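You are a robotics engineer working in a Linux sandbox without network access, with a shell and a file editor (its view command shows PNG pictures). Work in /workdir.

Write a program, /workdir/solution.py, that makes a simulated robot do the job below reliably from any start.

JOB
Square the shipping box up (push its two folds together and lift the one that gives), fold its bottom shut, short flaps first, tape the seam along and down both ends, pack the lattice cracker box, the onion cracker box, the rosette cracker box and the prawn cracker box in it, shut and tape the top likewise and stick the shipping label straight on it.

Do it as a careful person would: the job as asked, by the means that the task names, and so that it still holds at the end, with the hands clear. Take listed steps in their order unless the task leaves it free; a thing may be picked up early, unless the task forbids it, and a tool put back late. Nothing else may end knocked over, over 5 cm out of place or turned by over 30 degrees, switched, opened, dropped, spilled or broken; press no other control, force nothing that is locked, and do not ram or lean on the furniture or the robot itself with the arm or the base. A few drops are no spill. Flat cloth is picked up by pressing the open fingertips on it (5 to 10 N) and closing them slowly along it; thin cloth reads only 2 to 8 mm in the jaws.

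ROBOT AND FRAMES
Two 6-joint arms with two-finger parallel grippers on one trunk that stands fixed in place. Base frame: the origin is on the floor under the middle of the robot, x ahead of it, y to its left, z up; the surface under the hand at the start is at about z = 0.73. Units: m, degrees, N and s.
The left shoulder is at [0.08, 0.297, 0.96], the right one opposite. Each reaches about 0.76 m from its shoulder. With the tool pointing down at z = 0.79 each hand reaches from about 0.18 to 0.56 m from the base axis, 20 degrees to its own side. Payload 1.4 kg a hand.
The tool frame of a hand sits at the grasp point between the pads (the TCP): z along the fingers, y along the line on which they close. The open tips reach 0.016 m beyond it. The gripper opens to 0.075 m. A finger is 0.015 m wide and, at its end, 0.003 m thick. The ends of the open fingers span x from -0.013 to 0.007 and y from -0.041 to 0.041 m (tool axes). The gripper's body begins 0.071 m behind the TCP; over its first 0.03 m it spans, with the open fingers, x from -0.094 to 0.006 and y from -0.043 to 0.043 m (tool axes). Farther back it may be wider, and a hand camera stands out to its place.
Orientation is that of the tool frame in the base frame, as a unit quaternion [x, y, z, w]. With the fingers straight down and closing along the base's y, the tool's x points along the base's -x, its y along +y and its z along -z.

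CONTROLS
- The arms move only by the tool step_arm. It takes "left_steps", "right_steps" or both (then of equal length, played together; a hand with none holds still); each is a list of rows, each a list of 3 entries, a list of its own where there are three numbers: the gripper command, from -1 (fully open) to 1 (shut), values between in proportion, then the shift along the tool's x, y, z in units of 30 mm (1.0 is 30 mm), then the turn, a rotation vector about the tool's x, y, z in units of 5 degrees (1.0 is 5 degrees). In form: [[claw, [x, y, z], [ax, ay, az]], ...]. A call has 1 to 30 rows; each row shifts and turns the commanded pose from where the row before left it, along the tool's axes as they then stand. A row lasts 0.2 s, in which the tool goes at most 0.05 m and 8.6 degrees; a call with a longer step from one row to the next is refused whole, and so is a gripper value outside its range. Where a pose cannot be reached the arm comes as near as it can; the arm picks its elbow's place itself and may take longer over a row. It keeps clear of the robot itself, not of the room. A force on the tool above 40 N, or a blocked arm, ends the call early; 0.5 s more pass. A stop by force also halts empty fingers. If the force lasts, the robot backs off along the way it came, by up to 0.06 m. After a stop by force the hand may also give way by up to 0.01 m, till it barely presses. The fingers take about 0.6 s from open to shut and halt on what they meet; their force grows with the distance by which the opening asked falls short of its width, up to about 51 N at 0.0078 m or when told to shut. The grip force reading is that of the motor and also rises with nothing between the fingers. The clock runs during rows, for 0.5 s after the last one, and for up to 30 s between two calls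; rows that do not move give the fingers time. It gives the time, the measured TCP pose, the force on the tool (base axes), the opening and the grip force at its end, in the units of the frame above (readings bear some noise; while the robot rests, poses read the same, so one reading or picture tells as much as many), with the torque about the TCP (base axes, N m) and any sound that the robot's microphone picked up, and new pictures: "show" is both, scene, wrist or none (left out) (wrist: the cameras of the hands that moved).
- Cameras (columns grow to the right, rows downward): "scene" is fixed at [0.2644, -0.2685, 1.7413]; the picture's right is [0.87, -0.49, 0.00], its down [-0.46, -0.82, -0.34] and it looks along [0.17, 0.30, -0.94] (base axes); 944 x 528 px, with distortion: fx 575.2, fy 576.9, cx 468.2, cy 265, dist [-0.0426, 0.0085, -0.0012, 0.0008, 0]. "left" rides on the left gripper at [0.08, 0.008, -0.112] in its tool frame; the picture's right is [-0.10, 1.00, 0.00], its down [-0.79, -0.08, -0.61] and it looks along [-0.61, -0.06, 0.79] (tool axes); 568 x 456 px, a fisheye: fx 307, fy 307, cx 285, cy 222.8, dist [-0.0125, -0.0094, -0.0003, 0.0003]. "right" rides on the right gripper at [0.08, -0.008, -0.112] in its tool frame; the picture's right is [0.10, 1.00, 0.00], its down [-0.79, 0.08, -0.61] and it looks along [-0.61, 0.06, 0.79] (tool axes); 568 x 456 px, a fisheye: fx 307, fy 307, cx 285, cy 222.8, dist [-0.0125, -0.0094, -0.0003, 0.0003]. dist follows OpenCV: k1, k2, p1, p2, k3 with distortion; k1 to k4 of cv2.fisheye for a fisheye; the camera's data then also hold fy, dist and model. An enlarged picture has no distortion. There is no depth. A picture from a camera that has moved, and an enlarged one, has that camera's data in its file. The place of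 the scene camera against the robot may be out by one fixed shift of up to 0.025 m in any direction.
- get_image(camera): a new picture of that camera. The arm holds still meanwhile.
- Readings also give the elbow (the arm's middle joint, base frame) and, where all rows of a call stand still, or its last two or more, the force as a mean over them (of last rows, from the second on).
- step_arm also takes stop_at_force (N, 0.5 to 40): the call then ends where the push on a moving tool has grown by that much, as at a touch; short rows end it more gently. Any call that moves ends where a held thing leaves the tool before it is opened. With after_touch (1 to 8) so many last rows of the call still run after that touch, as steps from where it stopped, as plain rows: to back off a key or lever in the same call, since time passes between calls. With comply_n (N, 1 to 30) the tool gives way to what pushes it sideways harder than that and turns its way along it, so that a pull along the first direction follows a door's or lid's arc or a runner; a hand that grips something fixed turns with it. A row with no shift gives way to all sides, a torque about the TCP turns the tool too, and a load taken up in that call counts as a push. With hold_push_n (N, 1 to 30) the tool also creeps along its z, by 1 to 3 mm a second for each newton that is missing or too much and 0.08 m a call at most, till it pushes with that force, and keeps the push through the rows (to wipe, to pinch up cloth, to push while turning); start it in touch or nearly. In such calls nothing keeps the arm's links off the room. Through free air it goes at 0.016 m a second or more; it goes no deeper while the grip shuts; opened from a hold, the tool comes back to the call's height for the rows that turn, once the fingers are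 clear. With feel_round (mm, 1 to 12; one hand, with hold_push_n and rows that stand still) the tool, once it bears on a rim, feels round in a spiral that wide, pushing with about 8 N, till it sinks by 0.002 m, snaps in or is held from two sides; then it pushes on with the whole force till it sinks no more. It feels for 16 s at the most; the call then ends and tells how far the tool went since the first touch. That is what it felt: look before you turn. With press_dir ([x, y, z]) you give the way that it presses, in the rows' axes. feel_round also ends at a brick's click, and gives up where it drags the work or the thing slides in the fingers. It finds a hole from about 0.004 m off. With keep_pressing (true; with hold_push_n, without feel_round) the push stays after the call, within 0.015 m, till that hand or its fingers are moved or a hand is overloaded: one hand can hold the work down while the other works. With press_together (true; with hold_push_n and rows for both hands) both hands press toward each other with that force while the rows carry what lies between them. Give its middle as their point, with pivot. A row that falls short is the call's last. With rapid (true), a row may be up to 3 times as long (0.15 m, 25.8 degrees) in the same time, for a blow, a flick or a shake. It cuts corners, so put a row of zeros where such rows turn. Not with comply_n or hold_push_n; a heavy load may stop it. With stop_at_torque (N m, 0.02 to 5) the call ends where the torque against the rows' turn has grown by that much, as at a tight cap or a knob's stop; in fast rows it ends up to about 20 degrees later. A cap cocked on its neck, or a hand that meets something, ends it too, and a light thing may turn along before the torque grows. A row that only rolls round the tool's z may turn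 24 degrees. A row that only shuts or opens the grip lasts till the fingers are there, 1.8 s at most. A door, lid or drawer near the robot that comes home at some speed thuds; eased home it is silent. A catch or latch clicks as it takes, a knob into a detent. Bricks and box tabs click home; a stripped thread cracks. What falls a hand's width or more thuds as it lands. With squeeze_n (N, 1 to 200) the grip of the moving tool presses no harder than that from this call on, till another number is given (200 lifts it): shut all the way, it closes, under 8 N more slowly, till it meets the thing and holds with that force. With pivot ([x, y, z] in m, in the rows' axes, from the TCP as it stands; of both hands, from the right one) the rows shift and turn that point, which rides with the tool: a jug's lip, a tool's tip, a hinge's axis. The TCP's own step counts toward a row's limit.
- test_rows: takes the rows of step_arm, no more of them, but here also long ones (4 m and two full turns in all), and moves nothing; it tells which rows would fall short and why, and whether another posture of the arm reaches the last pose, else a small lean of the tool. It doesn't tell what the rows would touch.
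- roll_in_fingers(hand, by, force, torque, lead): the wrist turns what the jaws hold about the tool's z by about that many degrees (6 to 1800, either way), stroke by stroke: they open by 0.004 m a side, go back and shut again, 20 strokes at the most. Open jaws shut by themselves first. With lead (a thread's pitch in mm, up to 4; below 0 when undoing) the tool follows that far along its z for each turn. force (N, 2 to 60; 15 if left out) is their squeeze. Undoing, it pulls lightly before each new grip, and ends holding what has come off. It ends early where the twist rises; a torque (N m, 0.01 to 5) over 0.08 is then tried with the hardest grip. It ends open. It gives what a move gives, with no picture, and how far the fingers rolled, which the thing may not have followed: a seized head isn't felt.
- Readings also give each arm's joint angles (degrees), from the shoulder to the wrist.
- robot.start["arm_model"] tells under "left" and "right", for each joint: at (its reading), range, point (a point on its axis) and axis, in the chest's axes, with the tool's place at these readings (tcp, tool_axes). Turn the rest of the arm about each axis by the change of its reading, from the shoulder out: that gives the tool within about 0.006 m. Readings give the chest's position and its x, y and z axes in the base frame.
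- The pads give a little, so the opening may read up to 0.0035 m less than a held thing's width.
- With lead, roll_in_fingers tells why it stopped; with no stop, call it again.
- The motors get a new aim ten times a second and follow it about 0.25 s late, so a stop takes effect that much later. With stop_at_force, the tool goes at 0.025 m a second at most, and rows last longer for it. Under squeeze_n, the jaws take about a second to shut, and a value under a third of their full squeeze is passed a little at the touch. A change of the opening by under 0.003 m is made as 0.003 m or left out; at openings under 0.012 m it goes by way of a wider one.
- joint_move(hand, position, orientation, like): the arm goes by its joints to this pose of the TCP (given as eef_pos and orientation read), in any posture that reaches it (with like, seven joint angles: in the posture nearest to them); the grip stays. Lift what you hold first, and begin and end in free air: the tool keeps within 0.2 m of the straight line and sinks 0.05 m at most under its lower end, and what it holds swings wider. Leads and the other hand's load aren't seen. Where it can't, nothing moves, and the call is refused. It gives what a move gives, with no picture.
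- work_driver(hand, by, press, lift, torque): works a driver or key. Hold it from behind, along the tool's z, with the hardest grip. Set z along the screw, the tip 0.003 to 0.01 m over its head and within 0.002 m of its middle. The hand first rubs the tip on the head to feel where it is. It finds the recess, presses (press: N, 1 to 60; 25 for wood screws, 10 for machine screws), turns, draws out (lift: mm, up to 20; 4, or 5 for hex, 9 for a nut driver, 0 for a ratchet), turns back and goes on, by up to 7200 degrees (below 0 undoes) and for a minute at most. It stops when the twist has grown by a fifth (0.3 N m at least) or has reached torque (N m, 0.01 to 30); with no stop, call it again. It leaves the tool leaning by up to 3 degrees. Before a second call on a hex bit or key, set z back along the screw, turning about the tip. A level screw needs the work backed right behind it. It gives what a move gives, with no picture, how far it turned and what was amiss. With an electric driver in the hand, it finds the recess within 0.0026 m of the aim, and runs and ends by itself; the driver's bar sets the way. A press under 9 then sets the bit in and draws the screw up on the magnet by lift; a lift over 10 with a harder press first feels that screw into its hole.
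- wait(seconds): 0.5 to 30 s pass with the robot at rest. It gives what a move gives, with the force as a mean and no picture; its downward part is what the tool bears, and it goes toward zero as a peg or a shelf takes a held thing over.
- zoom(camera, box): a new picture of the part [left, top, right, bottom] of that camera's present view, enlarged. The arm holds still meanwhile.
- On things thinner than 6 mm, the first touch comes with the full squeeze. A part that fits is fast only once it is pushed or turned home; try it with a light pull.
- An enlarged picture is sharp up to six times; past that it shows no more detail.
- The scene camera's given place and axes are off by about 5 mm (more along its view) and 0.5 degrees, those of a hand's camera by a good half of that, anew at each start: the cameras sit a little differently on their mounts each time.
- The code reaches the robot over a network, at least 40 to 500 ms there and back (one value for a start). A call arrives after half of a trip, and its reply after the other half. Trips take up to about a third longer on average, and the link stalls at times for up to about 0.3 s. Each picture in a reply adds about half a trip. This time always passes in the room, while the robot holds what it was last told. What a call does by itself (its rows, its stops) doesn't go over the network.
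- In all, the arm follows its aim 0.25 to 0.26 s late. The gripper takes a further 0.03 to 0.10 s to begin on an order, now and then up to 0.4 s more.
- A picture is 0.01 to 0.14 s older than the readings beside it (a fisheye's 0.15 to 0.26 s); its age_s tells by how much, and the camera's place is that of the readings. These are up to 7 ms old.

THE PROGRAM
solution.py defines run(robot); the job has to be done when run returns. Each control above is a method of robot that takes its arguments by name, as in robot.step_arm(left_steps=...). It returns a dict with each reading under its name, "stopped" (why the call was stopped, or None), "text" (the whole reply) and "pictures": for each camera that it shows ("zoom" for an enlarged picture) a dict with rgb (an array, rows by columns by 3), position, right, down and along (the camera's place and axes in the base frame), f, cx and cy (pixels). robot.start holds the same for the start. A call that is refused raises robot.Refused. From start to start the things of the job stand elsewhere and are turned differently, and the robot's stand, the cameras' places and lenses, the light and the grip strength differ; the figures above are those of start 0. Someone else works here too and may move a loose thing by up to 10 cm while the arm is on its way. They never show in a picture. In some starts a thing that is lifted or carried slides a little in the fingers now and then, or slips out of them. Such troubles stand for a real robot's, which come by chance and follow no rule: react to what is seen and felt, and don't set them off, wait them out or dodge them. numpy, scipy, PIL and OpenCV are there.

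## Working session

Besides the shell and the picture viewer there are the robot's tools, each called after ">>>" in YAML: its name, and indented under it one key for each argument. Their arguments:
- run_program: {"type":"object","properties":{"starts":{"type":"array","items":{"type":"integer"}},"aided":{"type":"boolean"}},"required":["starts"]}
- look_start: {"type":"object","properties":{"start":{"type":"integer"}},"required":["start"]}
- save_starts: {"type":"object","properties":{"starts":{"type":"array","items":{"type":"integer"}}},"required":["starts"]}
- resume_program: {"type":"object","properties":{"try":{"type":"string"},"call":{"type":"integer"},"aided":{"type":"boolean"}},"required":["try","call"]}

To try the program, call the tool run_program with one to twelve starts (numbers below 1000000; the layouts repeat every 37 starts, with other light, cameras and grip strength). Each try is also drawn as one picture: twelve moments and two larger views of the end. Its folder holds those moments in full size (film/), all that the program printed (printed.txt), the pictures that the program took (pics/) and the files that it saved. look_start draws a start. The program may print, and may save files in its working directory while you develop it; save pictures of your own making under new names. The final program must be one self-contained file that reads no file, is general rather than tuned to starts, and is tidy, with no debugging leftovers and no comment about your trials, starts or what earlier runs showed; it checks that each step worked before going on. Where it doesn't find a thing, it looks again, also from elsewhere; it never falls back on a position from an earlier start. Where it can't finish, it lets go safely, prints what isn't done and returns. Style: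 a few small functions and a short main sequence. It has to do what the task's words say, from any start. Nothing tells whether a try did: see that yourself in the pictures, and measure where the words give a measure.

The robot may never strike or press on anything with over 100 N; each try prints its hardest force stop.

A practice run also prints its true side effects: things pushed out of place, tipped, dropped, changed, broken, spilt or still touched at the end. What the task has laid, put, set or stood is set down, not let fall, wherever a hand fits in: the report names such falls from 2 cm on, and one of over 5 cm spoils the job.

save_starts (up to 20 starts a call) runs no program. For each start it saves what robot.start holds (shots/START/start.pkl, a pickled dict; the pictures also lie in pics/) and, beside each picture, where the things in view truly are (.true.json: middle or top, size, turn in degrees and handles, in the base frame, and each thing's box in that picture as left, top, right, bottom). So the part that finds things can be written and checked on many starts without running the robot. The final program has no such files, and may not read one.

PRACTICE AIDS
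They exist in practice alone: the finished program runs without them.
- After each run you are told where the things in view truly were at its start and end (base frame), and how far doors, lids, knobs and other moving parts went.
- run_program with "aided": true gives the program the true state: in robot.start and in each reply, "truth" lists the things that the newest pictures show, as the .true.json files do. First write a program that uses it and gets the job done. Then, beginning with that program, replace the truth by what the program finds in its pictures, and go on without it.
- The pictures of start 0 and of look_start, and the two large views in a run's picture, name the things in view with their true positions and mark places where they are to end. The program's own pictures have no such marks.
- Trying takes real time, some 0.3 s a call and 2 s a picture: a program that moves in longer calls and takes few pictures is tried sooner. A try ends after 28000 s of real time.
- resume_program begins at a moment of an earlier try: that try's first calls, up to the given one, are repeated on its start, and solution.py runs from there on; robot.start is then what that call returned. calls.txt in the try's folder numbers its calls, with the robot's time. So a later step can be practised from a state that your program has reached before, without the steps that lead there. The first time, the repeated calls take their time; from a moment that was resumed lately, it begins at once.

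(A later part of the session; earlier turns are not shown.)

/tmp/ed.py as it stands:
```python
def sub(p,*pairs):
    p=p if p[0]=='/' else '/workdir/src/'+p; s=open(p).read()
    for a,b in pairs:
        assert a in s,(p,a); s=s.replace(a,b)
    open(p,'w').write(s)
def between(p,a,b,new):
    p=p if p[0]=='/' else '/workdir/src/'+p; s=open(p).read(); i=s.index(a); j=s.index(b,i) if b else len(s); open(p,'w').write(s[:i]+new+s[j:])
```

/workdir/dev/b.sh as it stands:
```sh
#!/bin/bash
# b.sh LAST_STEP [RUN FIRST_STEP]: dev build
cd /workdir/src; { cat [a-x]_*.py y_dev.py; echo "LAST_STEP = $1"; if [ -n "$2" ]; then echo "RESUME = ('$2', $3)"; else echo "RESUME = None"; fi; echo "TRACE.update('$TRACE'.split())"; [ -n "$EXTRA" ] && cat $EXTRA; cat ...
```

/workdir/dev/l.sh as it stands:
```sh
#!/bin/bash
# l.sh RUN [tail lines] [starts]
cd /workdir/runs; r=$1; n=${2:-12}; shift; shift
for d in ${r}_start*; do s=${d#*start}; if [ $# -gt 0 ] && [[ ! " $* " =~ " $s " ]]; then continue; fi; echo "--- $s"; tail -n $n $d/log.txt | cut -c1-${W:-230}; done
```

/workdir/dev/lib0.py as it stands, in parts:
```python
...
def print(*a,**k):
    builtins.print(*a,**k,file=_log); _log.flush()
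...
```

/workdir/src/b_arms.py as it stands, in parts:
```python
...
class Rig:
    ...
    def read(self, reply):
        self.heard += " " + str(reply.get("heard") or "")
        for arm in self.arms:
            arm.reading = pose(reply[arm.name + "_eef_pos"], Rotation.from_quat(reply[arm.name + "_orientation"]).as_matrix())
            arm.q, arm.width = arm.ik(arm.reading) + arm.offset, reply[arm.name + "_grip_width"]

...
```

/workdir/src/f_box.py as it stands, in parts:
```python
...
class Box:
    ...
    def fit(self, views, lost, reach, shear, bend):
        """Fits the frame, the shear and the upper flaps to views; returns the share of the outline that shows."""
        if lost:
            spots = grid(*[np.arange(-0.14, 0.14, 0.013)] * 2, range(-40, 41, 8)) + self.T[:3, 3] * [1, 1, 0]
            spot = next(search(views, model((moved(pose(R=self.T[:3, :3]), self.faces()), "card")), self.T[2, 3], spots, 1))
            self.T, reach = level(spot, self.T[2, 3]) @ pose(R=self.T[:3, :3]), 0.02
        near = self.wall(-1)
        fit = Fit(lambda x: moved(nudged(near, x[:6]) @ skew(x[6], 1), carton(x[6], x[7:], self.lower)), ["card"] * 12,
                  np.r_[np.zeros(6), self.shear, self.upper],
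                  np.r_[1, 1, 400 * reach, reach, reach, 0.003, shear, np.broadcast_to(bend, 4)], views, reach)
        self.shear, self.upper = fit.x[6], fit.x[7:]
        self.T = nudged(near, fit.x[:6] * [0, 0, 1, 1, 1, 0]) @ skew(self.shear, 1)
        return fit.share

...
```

>>> resume_program:
  try: "094_start33"
  call: 208
  aided: true

```text
start 33: the program ran to its end; ended at 337 s after 11 calls; force stops 0; side effects: order carton back bottom is still touched; picture: runs/095_start33/film.png
truly, at the start (base frame, m): shipping box middle [0.488, -0.08, 0.732], turned -106.0 degrees; lattice cracker box middle [0.364, 0.268, 0.749], turned 88.0 degrees; shipping box inside top [0.446, -0.069, 0.813], turned -106.0 degrees; onion cracker box middle [0.469, 0.29, 0.749], turned -7.0 degrees; rosette cracker box middle [0.56, 0.147, 0.749], turned -116.0 degrees; prawn cracker box middle [0.447, 0.376, 0.749], turned 14.0 degrees; shipping label middle [0.602, 0.307, 0.805], turned -87.0 degrees; shipping box left bottom flap middle [0.412, -0.028, 0.738], turned to 0.0 degrees (shut 90.0, open 0.0); shipping box front bottom flap middle [0.4, -0.056, 0.732], turned to 0.0 degrees (shut 90.0, open 0.0); shipping box back bottom flap middle [0.358, -0.21, 0.741], turned to 0.0 degrees (shut 90.0, open 0.0); label feeder middle [0.628, 0.308, 0.767], turned -87.0 degrees; shipping box left wall middle [0.497, -0.051, 0.738], turned to 2.0 degrees (shut 90.0, open 0.0); shipping box back wall middle [0.446, -0.235, 0.741], turned to 178.0 degrees (shut 90.0, open 0.0); shipping box left top flap middle [0.581, -0.075, 0.738], turned to 0.0 degrees (shut 90.0, open 0.0); shipping box front top flap middle [0.576, -0.105, 0.732], turned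 to 0.0 degrees (shut 90.0, open 0.0); shipping box back top flap middle [0.534, -0.259, 0.741], turned to 0.0 degrees (shut 90.0, open 0.0)
truly, at the end (base frame, m): shipping box middle [0.396, -0.182, 0.86], turned -41.0 degrees; lattice cracker box middle [0.364, 0.268, 0.749], turned 88.0 degrees; shipping box inside top [0.444, -0.126, 0.917], turned -41.0 degrees; onion cracker box middle [0.469, 0.29, 0.749], turned -7.0 degrees; rosette cracker box middle [0.56, 0.148, 0.749], turned -116.0 degrees; prawn cracker box middle [0.447, 0.376, 0.749], turned 14.0 degrees; shipping label middle [0.602, 0.307, 0.805], turned -87.0 degrees; shipping box left bottom flap middle [0.391, -0.083, 0.919], turned to 89.3 degrees (shut 90.0, open 0.0); shipping box left wall middle [0.366, -0.05, 0.872], turned to 87.6 degrees (shut 90.0, open 0.0); shipping box back bottom flap middle [0.477, -0.097, 0.954], turned to 54.5 degrees (shut 90.0, open 0.0); shipping box back wall middle [0.506, -0.064, 0.886], turned to 92.4 degrees (shut 90.0, open 0.0); shipping box front bottom flap middle [0.386, -0.192, 0.95], turned to -0.2 degrees (shut 90.0, open 0.0); shipping box right bottom flap middle [0.501, -0.173, 0.92], turned to 90.1 degrees (shut 90.0, open 0.0); shipping box left top flap middle [0.375, -0.039, 0.786], turned to -0.7 degrees (shut 90.0, open 0.0); shipping box back top flap middle [0.515, -0.053, 0.796], turned to 1.0 degrees (shut 90.0, open 0.0); shipping box right wall middle [0.536, -0.196, 0.874], turned to 87.6 degrees (shut 90.0, open 0.0)
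truly, parts that move: shipping box left bottom flap turns from 90 (shut) to 0 (open) degrees: 0 at the start, -3.4 to 168.8 on the way, 89.3 at the end; shipping box front bottom flap turns from 90 (shut) to 0 (open) degrees: 0 at the start, -3.7 to 0.3 on the way, -0.2 at the end; shipping box back bottom flap turns from 90 (shut) to 0 (open) degrees: 0 at the start, -5.5 to 58.8 on the way, 54.5 at the end; shipping box left wall turns from 90 (shut) to 0 (open) degrees: 2 at the start, 2 to 111.8 on the way, 87.6 at the end; shipping box back wall turns from 90 (shut) to 0 (open) degrees: 178 at the start, 68.2 to 178 on the way, 92.4 at the end; shipping box left top flap turns from 90 (shut) to 0 (open) degrees: 0 at the start, -0.8 to 0.3 on the way, -0.7 at the end; shipping box front top flap turns from 90 (shut) to 0 (open) degrees: 0 at the start, -1.4 to 2.8 on the way, 2.8 at the end; shipping box back top flap turns from 90 (shut) to 0 (open) degrees: 0 at the start, -0.5 to 2 on the way, 1 at the end
```

```bash
cd /workdir; dev/l.sh 095 24
```

```text
--- 33

== 3 fold_long_flaps #0 t=326 SHORT 1 r (row 6: joint 4 at its end (1 is at shoulder); short by 0.006 m and 1.0 degrees) [r gap115/32 q-6,15,0,-9,-30,-13 f2] spot (0.464,-0.124,-40) 15
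 #10 fold_long (0.464,-0.124,-40) mv0 88[97,95,-4,55] 19/17 T88[89,90,-0,54] e13,-1,-12/1 l0,0,0 r-0,-0,-1 FAILED
 #10 EXC Trouble('the box is not where it should be') fold_long_flaps:1476 look:1963 look:1156
```

```bash
cd /workdir; cat >> dev/b.sh <<'E'
if [ -n "$2" ]; then python3 - "$2" "$3" <<'P'
import sys,glob,pickle
for r in sys.argv[1].split(','):
  for f in sorted(glob.glob(f'/workdir/runs/{r}_start*/state_{sys.argv[2]}.pkl')):
    t=pickle.load(open(f,'rb'))['t']; d=f.rsplit('/',1)[0]
    L=[(abs(float(l.split()[1])-t),int(l.split()[0])) for l in open(d+'/calls.txt') if l.split()[0].isdigit()]
    print(d.split('/')[-1],'call',min(L)[1],end='; ')
print()
P
fi
E
python3 - <<'E'
exec(open('/tmp/ed.py').read())
sub('f_box.py',('np.r_[1, 1, 400 * reach, reach, reach, 0.003, shear,','np.r_[1 + 4 * lost, 1 + 4 * lost, 400 * reach, reach, reach, 0.003 + 0.008 * lost, shear,'))
E
TRACE="fold_long_flaps TEXT" dev/b.sh 3 094 3
```

```text
094_start14 call 204; 094_start15 call 205; 094_start29 call 208; 094_start30 call 208; 094_start33 call 205; 094_start4 call 202; 
```

>>> resume_program:
  try: "094_start33"
  call: 205
  aided: true

```text
start 33: the program ran to its end; ended at 383 s after 56 calls; force stops 0; side effects: order carton back bottom is still touched; order carton front bottom is still touched; picture: runs/096_start33/film.png
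truly, at the start (base frame, m): shipping box middle [0.488, -0.08, 0.732], turned -106.0 degrees; lattice cracker box middle [0.364, 0.268, 0.749], turned 88.0 degrees; shipping box inside top [0.446, -0.069, 0.813], turned -106.0 degrees; onion cracker box middle [0.469, 0.29, 0.749], turned -7.0 degrees; rosette cracker box middle [0.56, 0.147, 0.749], turned -116.0 degrees; prawn cracker box middle [0.447, 0.376, 0.749], turned 14.0 degrees; shipping label middle [0.602, 0.307, 0.805], turned -87.0 degrees; shipping box left bottom flap middle [0.412, -0.028, 0.738], turned to 0.0 degrees (shut 90.0, open 0.0); shipping box front bottom flap middle [0.4, -0.056, 0.732], turned to 0.0 degrees (shut 90.0, open 0.0); shipping box back bottom flap middle [0.358, -0.21, 0.741], turned to 0.0 degrees (shut 90.0, open 0.0); label feeder middle [0.628, 0.308, 0.767], turned -87.0 degrees; shipping box left wall middle [0.497, -0.051, 0.738], turned to 2.0 degrees (shut 90.0, open 0.0); shipping box back wall middle [0.446, -0.235, 0.741], turned to 178.0 degrees (shut 90.0, open 0.0); shipping box left top flap middle [0.581, -0.075, 0.738], turned to 0.0 degrees (shut 90.0, open 0.0); shipping box front top flap middle [0.576, -0.105, 0.732], turned to 0.0 degrees (shut 90.0, open 0.0); shipping box back top flap middle [0.534, -0.259, 0.741], turned to 0.0 degrees (shut 90.0, open 0.0)
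truly, at the end (base frame, m): shipping box middle [0.44, -0.168, 0.861], turned -34.0 degrees; lattice cracker box middle [0.364, 0.268, 0.749], turned 88.0 degrees; shipping box inside top [0.486, -0.101, 0.906], turned -34.0 degrees; onion cracker box middle [0.469, 0.29, 0.749], turned -7.0 degrees; rosette cracker box middle [0.56, 0.148, 0.749], turned -116.0 degrees; prawn cracker box middle [0.447, 0.376, 0.749], turned 14.0 degrees; shipping label middle [0.602, 0.307, 0.805], turned -87.0 degrees; shipping box left bottom flap middle [0.426, -0.058, 0.908], turned to 90.1 degrees (shut 90.0, open 0.0); shipping box left wall middle [0.392, -0.037, 0.861], turned to 91.7 degrees (shut 90.0, open 0.0); shipping box back bottom flap middle [0.505, -0.064, 0.912], turned to 89.9 degrees (shut 90.0, open 0.0); shipping box front bottom flap middle [0.463, -0.135, 0.912], turned to 90.3 degrees (shut 90.0, open 0.0); shipping box back wall middle [0.528, -0.03, 0.861], turned to 88.3 degrees (shut 90.0, open 0.0); shipping box right bottom flap middle [0.543, -0.14, 0.908], turned to 90.1 degrees (shut 90.0, open 0.0); shipping box left top flap middle [0.391, -0.036, 0.774], turned to -0.7 degrees (shut 90.0, open 0.0); shipping box right wall middle [0.577, -0.162, 0.861], turned to 91.7 degrees (shut 90.0, open 0.0); shipping box back top flap middle [0.528, -0.031, 0.77], turned to 1.2 degrees (shut 90.0, open 0.0)
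truly, parts that move: shipping box left bottom flap turns from 90 (shut) to 0 (open) degrees: 0 at the start, -3.4 to 168.8 on the way, 90.1 at the end; shipping box front bottom flap turns from 90 (shut) to 0 (open) degrees: 0 at the start, -3.7 to 90.3 on the way, 90.3 at the end; shipping box back bottom flap turns from 90 (shut) to 0 (open) degrees: 0 at the start, -5.5 to 89.9 on the way, 89.9 at the end; shipping box left wall turns from 90 (shut) to 0 (open) degrees: 2 at the start, 2 to 111.8 on the way, 91.7 at the end; shipping box back wall turns from 90 (shut) to 0 (open) degrees: 178 at the start, 68.2 to 178 on the way, 88.3 at the end; shipping box left top flap turns from 90 (shut) to 0 (open) degrees: 0 at the start, -0.8 to 0.3 on the way, -0.7 at the end; shipping box front top flap turns from 90 (shut) to 0 (open) degrees: 0 at the start, -1.4 to 7.9 on the way, 0.9 at the end; shipping box back top flap turns from 90 (shut) to 0 (open) degrees: 0 at the start, -0.5 to 3.1 on the way, 1.2 at the end
```

```bash
cd /workdir; dev/l.sh 096 24
```

```text
--- 33
  #27 L1482  r-3,-1,-3 f1,-6,2 l-2,7,-6 f0,5,-3 T88[89,90,52,33] @-6,22,1/0,0,4
  #28 L1482  r-14,-4,3 f-3,-8,5 l-3,8,-7 f2,5,-1 T89[89,90,61,33] @-3,24,1/-0,0,4
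  #29 L1482  r-6,-2,-1 f-4,-7,6 l-3,9,-7 f2,4,-2 T92[89,90,67,33] @1,25,1/-0,0,5
  #30 L1482  r-4,-1,-1 f-2,-5,7 l-3,9,-7 f2,5,-3 T92[89,90,68,33] @1,25,1/-0,0,5
  #31 L1482  r-4,-0,-1 f-3,-5,5 l-3,9,-7 f2,4,-4 T92[89,90,69,33] @1,25,1/-0,0,5
  #32 L1482  r-5,0,-2 f-2,-2,5 l-3,8,-7 f2,2,-2 T92[90,90,88,32] @1,24,1/0,0,5
  #33 L1482  r-1,1,-3 f-4,-3,4 l-3,8,-6 f3,3,-2 T92[90,90,90,32] @1,23,1/0,0,5
  #34 L1482  r1,-1,-2 f-4,-3,4 l-2,5,-5 f2,3,-1 T92[90,90,90,32] @2,20,1/1,-0,4
  #35 L1482  r1,-1,-2 f-2,-2,4 l-2,5,-5 f3,2,-2 T92[90,90,90,32] @2,20,2/1,0,4
  #36 L1483  r1,-1,-3 f-2,-3,14 T92[90,90,90,32] @2,21,1/1,-0,4
 #41 fold_long (0.482,-0.109,-35) mv14 92[90,90,90,31] 87 T92[90,90,90,32] e-3,-12,-0/-1 l-0,-1,-2 r-2,3,2 
  #43 L1492  l1,0,2 f1,0,1 T92[90,90,90,32] @-4,12,0/-0,-0,1
  #44 L1492  l1,3,3 f1,1,1 T92[90,90,90,32] @-4,12,0/0,-0,1
  #45 L1492  l3,6,7 f1,1,2 T92[90,90,90,42] @-4,12,0/0,0,1
  #46 L1492  l2,4,5 f-3,2,2 T92[90,90,90,45] @-4,12,0/0,0,1
  #47 L1492  l2,1,8 f-2,3,4 T92[90,90,90,59] @-4,12,0/0,0,1
  #48 L1492  l2,0,6 f-0,2,5 T92[90,90,90,61] @-4,12,0/-0,0,1
  #49 L1492  l11,2,14 f-0,1,5 T92[90,90,90,69] @-4,12,0/-0,0,1
  #50 L1492  l9,3,12 f-2,2,4 T92[90,90,90,71] @-4,12,0/-0,0,1 [l gap96/19 q1,4,3,12,-2,1 f10]
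  #51 L1493  l-12,4,-2 f4,2,9 T92[90,90,90,89] @-4,12,0/-0,0,1 [l gap93/17 q1,4,4,9,-2,1 f13]
  #52 L1493  l-12,4,-2 f-0,2,12 T92[90,90,90,90] @-4,12,0/-0,0,1
  #53 L1495  r2,3,-1 f1,1,1 T92[90,90,90,90] @-4,10,0/-0,0,1
 #56 fold_long (0.482,-0.113,-35) mv4 91[90,90,91,91] 67 T92[90,90,90,90] e-2,-14,-0/-1 l1,1,1 r-1,3,-1 
== 4 tape_seam #56 t=383
```

```bash
cd /workdir; ls; wc -l src/*; cat dev/b.sh; cat dev/l.sh; cat dev/build.sh
```

```text
dev
lay.py
pics
runs
shots
solution.py
src
start0
   151 src/a_geometry.py
   272 src/b_arms.py
   323 src/c_vision.py
   231 src/d_scene.py
   105 src/e_poses.py
   275 src/f_box.py
   141 src/g_fold.py
   138 src/h_tape.py
    57 src/i_flip.py
    89 src/j_pack.py
    47 src/k_label.py
    22 src/x_main.py
   133 src/y_dev.py
    16 src/z_main.py
  2000 total
#!/bin/bash
# b.sh LAST_STEP [RUN FIRST_STEP]: dev build
cd /workdir/src; { cat [a-x]_*.py y_dev.py; echo "LAST_STEP = $1"; if [ -n "$2" ]; then echo "RESUME = ('$2', $3)"; else echo "RESUME = None"; fi; echo "TRACE.update('$TRACE'.split())"; [ -n "$EXTRA" ] && cat $EXTRA; cat z_main.py; } > ../solution.py; python3 -c "import ast;ast.parse(open('../solution.py').read())"
if [ -n "$2" ]; then python3 - "$2" "$3" <<'P'
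import sys,glob,pickle
for r in sys.argv[1].split(','):
  for f in sorted(glob.glob(f'/workdir/runs/{r}_start*/state_{sys.argv[2]}.pkl')):
    t=pickle.load(open(f,'rb'))['t']; d=f.rsplit('/',1)[0]
    L=[(abs(float(l.split()[1])-t),int(l.split()[0])) for l in open(d+'/calls.txt') if l.split()[0].isdigit()]
    print(d.split('/')[-1],'call',min(L)[1],end='; ')
print()
P
fi
#!/bin/bash
# l.sh RUN [tail lines] [starts]
cd /workdir/runs; r=$1; n=${2:-12}; shift; shift
for d in ${r}_start*; do s=${d#*start}; if [ $# -gt 0 ] && [[ ! " $* " =~ " $s " ]]; then continue; fi; echo "--- $s"; tail -n $n $d/log.txt | cut -c1-${W:-230}; done
#!/bin/bash
# build.sh [dev files]: src/[a-x]_*.py + the given files -> solution.py
cd /workdir/src; cat [a-x]_*.py "$@" > ../solution.py; python3 -c "import ast;ast.parse(open('../solution.py').read())"
```

```bash
cd /workdir; cat src/a_geometry.py src/b_arms.py
```

```text
"""Squares up a shipping box, closes and tapes its bottom, packs it, closes and tapes its top and labels it.

Lengths are in metres, angles in degrees, and poses are 4 x 4 matrices in the base frame. In the box's own
frames x runs along the seam, from its left end to its right end, and y points away from the robot.
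"""
import copy
import itertools

import cv2
import numpy as np
from scipy.optimize import least_squares
from scipy.spatial.transform import Rotation

X, Y, Z = EYE = np.eye(3)
TABLE = 0.73
OPEN = 0.075
RANDOM = np.random.default_rng(0)


class Trouble(Exception):
    """A step did not have the effect that it should have."""


def check(condition, complaint):
    if not condition:
        raise Trouble(complaint)


# ---------------------------------------------------------------- geometry

def length(v):
    return np.linalg.norm(v, axis=-1)


def unit(v):
    return np.asarray(v, float) / length(v)[..., None]


def grid(*axes):
    return np.stack(np.meshgrid(*axes, indexing="ij"), -1).reshape(-1, len(axes)).astype(float)


def spin(axis, angle):
    """Rotation about coordinate axis 0, 1 or 2; angle may be an array."""
    t, i, j = np.radians(angle), (axis + 1) % 3, (axis + 2) % 3
    R = np.zeros(np.shape(t) + (3, 3))
    R[..., axis, axis] = 1
    R[..., i, i] = R[..., j, j] = np.cos(t)
    R[..., j, i], R[..., i, j] = np.sin(t), -np.sin(t)
    return R


def toward(heading):
    return spin(2, heading)[..., 0]


def heading_of(T):
    return np.degrees(np.arctan2(T[..., 1, 0], T[..., 0, 0]))


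def wrapped(angle, period=360):
    return (angle + period / 2) % period - period / 2


def pose(p=(0, 0, 0), R=EYE):
    T = np.zeros(np.broadcast_shapes(np.shape(p)[:-1], np.shape(R)[:-2]) + (4, 4))
    T[..., :3, :3], T[..., :3, 3], T[..., 3, 3] = R, p, 1
    return T


def level(spot, z):
    """The level frame at height z over a spot (x, y, heading)."""
    spot = np.asarray(spot, float)
    return pose(spot * [1, 1, 0] + z * Z, spin(2, spot[..., 2]))


def spot_of(T):
    return np.array([T[0, 3], T[1, 3], heading_of(T)])


def shifted(T, d):
    return pose(T[..., :3, 3] + d, T[..., :3, :3])


def raised(T, dz):
    return shifted(T, dz * Z)


def backed(T, distance):
    return shifted(T, -distance * T[..., :3, 2])


def nudged(T, change):
    return pose(T[..., :3, 3] + change[..., 3:], Rotation.from_rotvec(change[..., :3], degrees=True).as_matrix() @ T[..., :3, :3])


def difference(A, B):
    """The change that nudges B into A."""
    turn = Rotation.from_matrix((A @ inverse(B))[..., :3, :3]).as_rotvec(degrees=True)
    return np.concatenate([turn, (A - B)[..., :3, 3]], -1)


def apart(A, B):
    """The distance between two poses, with six degrees counting as a centimetre."""
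    change = difference(A, B)
    return length(change[3:]) + length(change[:3]) / 600


def blend(A, B, share):
    return nudged(A, share * difference(B, A))


def inverse(T):
    return np.linalg.inv(T)


def place(T, P):
    """A point, or rows of points, of the frame or frames T in the base frame."""
    if np.ndim(P) == 1:
        return T[..., :3, :3] @ P + T[..., :3, 3]
    return P @ np.swapaxes(T[..., :3, :3], -1, -2) + T[..., None, :3, 3]


def frame(z, x):
    y = unit(np.cross(z, x))
    return np.array([np.cross(y, unit(z)), y, unit(z)]).T


def down(heading=0, pitch=0):
    """Fingers down, then swung by pitch toward the heading."""
    return spin(2, heading) @ spin(1, -np.asarray(pitch)) @ np.diag([-1., 1, -1])


def tip_at(p, R, x=-0.003):
    """The tool pose that has the end of the fingers, at x across their width, at p."""
    return pose(np.asarray(p) - R @ [x, 0, 0.016], R)


def goal_in(frames, goal):
    """A goal is a pose, or a pose and the force with which to push there; returns both in the base frame."""
    T, force = goal if isinstance(goal, tuple) else (goal, 0 * Z)
    return frames @ T, frames[..., :3, :3] @ force


def block_gap(centres, radii, block):
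    """Distances of spheres from a block, which is a frame and three half sizes."""
    T, half = block
    d = np.abs((centres - T[..., None, :3, 3]) @ T[..., :3, :3]) - half
    return length(np.maximum(d, 0)) + np.minimum(d.max(-1), 0) - radii


# ---------------------------------------------------------------- the arms

LIMITS = np.array([[-148, -88, 28.8, -88, 2, -118], [148, 118, 175, 88, 178, 118]])
STIFFNESS = np.array([80, 80, 80, 10, 10, 10])
WRIST = np.array([0.044, 0, 0.1665])
FINGER = [(0.003, 0.012, 0.004), (-0.009, 0.012, 0.004), (0.002, -0.025, 0.005), (-0.045, -0.025, 0.005),
          (0, -0.055, 0.007), (-0.07, -0.052, 0.006)]
PALM = [(x, y, -0.086, 0.016) for y in (-0.028, 0.028) for x in (-0.079, -0.044, -0.009)] + [
    (-0.044, 0, -0.122, 0.036), (-0.044, 0, -0.1665, 0.04), (0.03, 0, -0.122, 0.012), (0.085, 0, -0.118, 0.022)]
TRUNK = (pose((0, 0, 0.89)), np.array([0.13, 0.36, 0.02]))
STRAIGHT_EDGE, SLANTED_EDGE = 0.007, -0.013


class Arm:
    """One arm. Angles and poses are the true ones: what the motors read plus the offsets found by the camera."""

    def __init__(self, name, side):
        self.name, self.side = name, side
        self.axis = np.array([0.06, 0.3 * side, 0.96])
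        self.offset, self.seat, self.lag, self.miss = np.zeros((4, 6))
        self.jaws = self.width = OPEN
        self.q = self.reading = self.aim = self.sent = self.camera = None
        self.adrift = False
        self.carry(None)

    def carry(self, spheres, weight=0., centre=(0, 0, 0), tip=(0, 0, 0.016)):
        """Notes what the hand holds, and the point at which it pushes on things."""
        self.held = np.zeros((0, 4)) if spheres is None else np.array(spheres)
        self.weight, self.centre, self.tip = weight, np.array(centre), np.array(tip)

    @property
    def pose(self):
        return self.fk(self.q)

    @property
    def mount(self):
        return self.camera @ nudged(pose(), self.seat)

    def links(self, q):
        """The joints' places, their axes and the tool pose."""
        s, R, p, places, axes = self.side, EYE, self.axis, [], []
        chain = ((2, -s, (0.02, 0, 0)), (1, 1, (0, 0, 0.264)), (1, 1, (-0.06, 0, 0.245)),
                 (1, 1, (0, 0, 0.074)), (0, -s, (0, 0, 0)), (2, -s, WRIST))
        for i, (axis, sign, step) in enumerate(chain):
            R = R @ spin(axis, sign * (q[..., i] - 90 * (i == 4)))
            places.append(p + 0 * R[..., 0])
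            axes.append(sign * R[..., axis])
            p = p + R @ step
        return np.stack(places, -2), np.stack(axes, -2), pose(p, R)

    def fk(self, q):
        return self.links(q)[2]

    def ik(self, T):
        """Joint angles for a pose; out of reach, the elbow's angle runs on below its limit."""
        R, angle = T[..., :3, :3], lambda y, x: np.degrees(np.arctan2(y, x))
        wrist = T[..., :3, 3] - R @ WRIST - self.axis
        swing = angle(wrist[..., 1], wrist[..., 0])
        M = spin(2, -swing) @ R
        pitch = (angle(M[..., 0, 2], M[..., 2, 2]) + 45) % 360 - 45
        yaw = np.degrees(np.arcsin(np.clip(-M[..., 1, 2], -1, 1)))
        M = spin(0, -yaw) @ spin(1, -pitch) @ M
        r = length(wrist[..., :2]) - 0.02 - 0.074 * np.sin(np.radians(pitch))
        z = wrist[..., 2] - 0.074 * np.cos(np.radians(pitch))
        a, b = 0.264, np.hypot(0.06, 0.245)
        cosine = (r * r + z * z - a * a - b * b) / (2 * a * b)
        bend = np.arccos(np.clip(cosine, -1, 1))
        shoulder = angle(r, z) - angle(b * np.sin(bend), a + b * np.cos(bend))
        elbow = np.degrees(bend) + angle(0.06, 0.245)
        return np.stack([-self.side * swing, shoulder, elbow - 100 * np.maximum(cosine - 1, 0), pitch - shoulder - elbow,
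                         90 - self.side * yaw, -self.side * angle(M[..., 1, 0], M[..., 0, 0])], -1)

    def margin(self, T, force=None):
        """Degrees that are left to the nearest joint limit; those of a nearly straight elbow count for less."""
        q = (self.ik(T) if force is None else self.pushing(T, force)) - self.offset
        return np.minimum((q - LIMITS[0]) * [1, 1, 0.6, 1, 1, 1], LIMITS[1] - q).min(-1)

    def pushing(self, T, force):
        """The aim at which the soft joints bear the load and push with this force at pose T."""
        q = self.ik(T)
        places, axes, _ = self.links(q)
        moment = sum(np.cross(place(T, point)[..., None, :] - places, np.asarray(push)[..., None, :])
                     for push, point in ((force, self.tip), (self.weight * Z, self.centre)))
        return q + np.degrees((axes * moment).sum(-1) / STIFFNESS)

    def as_read(self, T):
        """The nearest pose within the joints' limits, as the motors count it."""
        check(self.margin(T).min() > -35, "the %s hand cannot reach far enough" % self.name)
        return self.fk(np.clip(self.ik(T) - self.offset, LIMITS[0] - [-1, -1, 5, -1, -1, -1], LIMITS[1] - 1))

    def spheres(self, T=None, width=None):
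        """Centres and radii of spheres that cover the hand, the arm and what it holds."""
        T, y = self.pose if T is None else T, (self.width if width is None else width) / 2 + 0.002
        hand = np.vstack([[(x, s * y, z, r) for s in (-1, 1) for x, z, r in FINGER], PALM])
        places, axes, _ = self.links(self.ik(T))
        shoulder, elbow, knuckle, wrist = (places[..., i, :] for i in (1, 2, 3, 4))
        arm = [wrist + 0.07 * self.side * axes[..., 4, :], knuckle + 0.04 * self.side * axes[..., 4, :]]
        arm += [shoulder + k * (elbow - shoulder) for k in (0.3, 0.65, 1)]
        arm += [elbow + k * (knuckle - elbow) for k in (0.25, 0.5, 0.75, 1)]
        centres = np.concatenate([place(T, hand[:, :3]), np.stack(arm, -2), place(T, self.held[:, :3])], -2)
        return centres, np.r_[hand[:, 3], [0.034] * 2, [0.045] * 3, [0.04] * 4, self.held[:, 3]]

    def clearance(self, T, blocks, width=None, other=None, floor=TABLE):
        centres, radii = self.spheres(T, width)
        gap = centres[..., 2] - radii - floor
        for block in blocks:
            gap = np.minimum(gap, block_gap(centres, radii, block))
        gap = np.minimum(gap, block_gap(centres, np.where(np.isin(range(len(radii)), (24, 25)), -1, radii), TRUNK))
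        if other is not None:
            gap = np.minimum(gap, (length(centres[..., None, :] - other[0]) - other[1]).min(-1) - radii - 0.02)
        return gap.min(-1)

    def ease(self, frames, goal, blocks, width=0.06, floor=TABLE - 0.04):
        """For a goal in each of the frames, the joints' margin or, if that is less, the clearance in steps of 2 mm."""
        T, force = goal_in(frames, goal)
        score = self.margin(T, force)
        near = score > -10
        score[near] = np.minimum(score[near], 500 * self.clearance(T[near], blocks, width, floor=floor))
        return score

    def easiest(self, within, poses, blocks, width=0.06, floor=TABLE - 0.04, cost=0.):
        """The easiest of several poses in a frame, or the first that is easy enough, and its score."""
        score = self.ease(within, poses, blocks, width, floor)
        best = (np.minimum(score, 10) - cost).argmax()
        return poses[best], score[best]

    def route(self, goal, blocks, other):
        """Poses that lead to the goal by two via points of the joints, clear of the blocks and the other arm."""
        ends = np.array([self.aim, goal])
        first, last = self.ik(ends)
        width, share = max(self.width, self.jaws), np.linspace(0, 1, 13)[1:, None]
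        room = self.clearance(ends, blocks, width, other) - 0.003

        def cost(vias):
            knots = np.concatenate([np.tile(first, (len(vias), 1, 1)), vias, np.tile(last, (len(vias), 1, 1))], 1)
            T = self.fk((knots[:, :-1, None] * (1 - share) + knots[:, 1:, None] * share).reshape(len(vias), -1, 6))
            P = T[..., :3, 3]
            need = np.minimum(0.035, (room + 0.3 * length(P[:, :, None] - ends[:, :3, 3])).min(-1))
            lack = np.maximum(need - self.clearance(T, blocks, width, other), 0).max(1)
            way = length(np.diff(P, axis=1)).sum(1) + np.abs(np.diff(knots, axis=1)).max(-1).sum(1) / 400
            return 100 * lack + way, lack, T

        vias = np.array([[first + (last - first) * k / 3 for k in (1, 2)]])
        costs, lack, T = cost(vias)
        for count, spread in enumerate((30, 30, 15, 15, 8, 40, 20, 10)):
            if lack[costs.argmin()] < (0.004 if count > 4 else 1e-6 if count == 0 else -1):
                break
            noise = RANDOM.normal(size=(60, 2, 6)) * spread * [0.6, 0.7, 0.7, 1, 1, 1] * (np.arange(60) > 0)[:, None, None]
            vias = np.clip(vias[[costs.argmin()]] + noise, LIMITS[0] + self.offset + 6, LIMITS[1] + self.offset - 6)
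            costs, lack, T = cost(vias)
        return list(T[costs.argmin(), 2::3])


def stepped(ways, speed, turn):
    """Cuts the arms' ways into equal numbers of steps; the first pose of a way is where it begins."""
    steps = {arm: [] for arm in ways}
    for i in range(max(map(len, ways.values())) - 1):
        legs = {arm: (way + way[-1:] * (i + 1))[i:i + 2] for arm, way in ways.items()}
        changes = [difference(*leg) for leg in legs.values()]
        count = int(np.ceil(max(max(length(d[:3]) / turn, length(d[3:]) / speed, 1e-3) for d in changes)))
        for arm, leg in legs.items():
            steps[arm] += [blend(*leg, (k + 1) / count) for k in range(count)]
    return steps


class Rig:
    """Moves the two arms."""

    def __init__(self, robot):
        self.robot, self.heard, self.stops = robot, "", 0
        self.left, self.right = self.arms = Arm("left", 1), Arm("right", -1)
        self.read(robot.start)
        for arm in self.arms:
            arm.aim = arm.sent = arm.pose
            arm.camera = inverse(arm.pose) @ camera_pose(robot.start["pictures"][arm.name])

    def other(self, arm):
        return self.left if arm is self.right else self.right

    def read(self, reply):
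        self.heard += " " + str(reply.get("heard") or "")
        for arm in self.arms:
            arm.reading = pose(reply[arm.name + "_eef_pos"], Rotation.from_quat(reply[arm.name + "_orientation"]).as_matrix())
            arm.q, arm.width = arm.ik(arm.reading) + arm.offset, reply[arm.name + "_grip_width"]

    def play(self, ways, speed=0.03, turn=6, hold=0, **options):
        """Takes the arms' aims through the poses of their ways, together; a stop by force ends that."""
        ways = stepped({arm: [arm.aim] + way for arm, way in ways.items()}, speed, turn)
        for arm, way in ways.items():
            arm.aim, ways[arm] = way[-1], list(arm.as_read(np.array(way + way[-1:] * hold)))
        while any(ways.values()):
            ways = stepped({arm: [arm.sent] + way for arm, way in ways.items()}, 0.049, 8.5)
            stopped, done = self.send({arm: way[:30] for arm, way in ways.items()}, options), 30
            if stopped and "left the tool" not in stopped:
                self.stops += 1
                return check(self.stops < 12, "the arms keep running into things")
            if stopped:
                done = 1 + np.argmin(sum(length(np.array(way[:30])[:, :3, 3] - arm.sent[:3, 3]) for arm, way in ways.items()))
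            ways = {arm: way[done:] for arm, way in ways.items()}

    def send(self, ways, options):
        """One call of step_arm; returns why it was stopped, if it was."""
        steps = {}
        for arm, way in ways.items():
            D = inverse(np.array([arm.sent] + way[:-1])) @ way
            turns = Rotation.from_matrix(D[:, :3, :3]).as_rotvec(degrees=True)
            steps[arm.name + "_steps"] = [[1 - 2 * arm.jaws / OPEN, list(d / 0.03), list(w / 5)] for d, w in zip(D[:, :3, 3], turns)]
        try:
            reply = self.robot.step_arm(**steps, **options)
        except self.robot.Refused as refusal:
            raise Trouble("a move was refused: %s" % refusal)
        self.read(reply)
        for arm, way in ways.items():
            arm.sent = way[-1]
            if reply["stopped"] or arm.name + " hand out of reach" in reply["text"]:
                arm.sent, arm.aim, arm.adrift = arm.reading, arm.pose, True
        return reply["stopped"]

    def go(self, goals, within=pose(), learn=0., slack=0.04, touching=(), **options):
        """Moves through one goal or a list of goals for each arm, and returns the larger miss.

        With learn, that share of the last miss is added to the aim, up to slack, to make up for the joints'
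        friction. For an arm that is touching a surface, the miss along its push is left out of that.
        """
        ways, last = {}, {}
        for arm, way in goals.items():
            way = [goal_in(within, goal) for goal in (way if isinstance(way, list) else [way])]
            arm.lag = arm.lag + learn * arm.miss if learn else np.zeros(6)
            T, force = way[-1]
            aim = arm.fk(arm.ik(T) + arm.lag)
            if arm in touching:
                aim = shifted(aim, (place(T, arm.tip) - place(aim, arm.tip)) @ unit(force) * unit(force))
            share = slack / max(length(aim[:3, 3] - T[:3, 3]), slack)
            arm.lag = np.clip(share * (arm.ik(aim) - arm.ik(T)), -15, 15)
            ways[arm], last[arm] = [arm.fk(arm.pushing(T, force) + arm.lag) for T, force in way], way[-1]
        self.play(ways, **options)
        errors = []
        for arm, (T, force) in last.items():
            error = place(T, arm.tip) - place(arm.pose, arm.tip)
            if arm in touching:
                depth = error @ unit(force) * unit(force)
                T, error = shifted(T, -depth), error - depth
            arm.miss = arm.ik(T) - arm.q
            errors.append(length(error))
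        return max(errors)

    def settle(self, goals, within=pose(), tries=2, tolerance=0.005, learn=1., speed=0.012, **options):
        """Goes to the goals and corrects the aim until the hands are there."""
        for _ in range(tries):
            error = self.go(goals, within, learn, speed=speed, **options)
            if error < tolerance:
                break
        return error

    def grip(self, arm, width, rows=3, **options):
        arm.jaws = width
        self.play({arm: [arm.aim]}, hold=rows, **options)

    def transit(self, arm, goal, blocks, width=None, speed=0.04):
        """Goes to a pose in free air by a way that keeps clear of things."""
        arm.jaws = arm.jaws if width is None else width
        self.go({arm: arm.route(goal, blocks, self.other(arm).spheres())}, speed=speed, turn=speed * 180)
        if arm.adrift and not len(arm.held):
            T, q = arm.as_read(goal), arm.ik(goal) - arm.offset
            try:
                self.read(self.robot.joint_move(hand=arm.name, position=list(T[:3, 3]), like=list(np.insert(q, 2, 0)),
                                                orientation=list(Rotation.from_matrix(T[:3, :3]).as_quat())))
            except self.robot.Refused:
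                return
            arm.sent, arm.aim, arm.adrift, arm.miss = T, goal, False, arm.ik(goal) - arm.q
```

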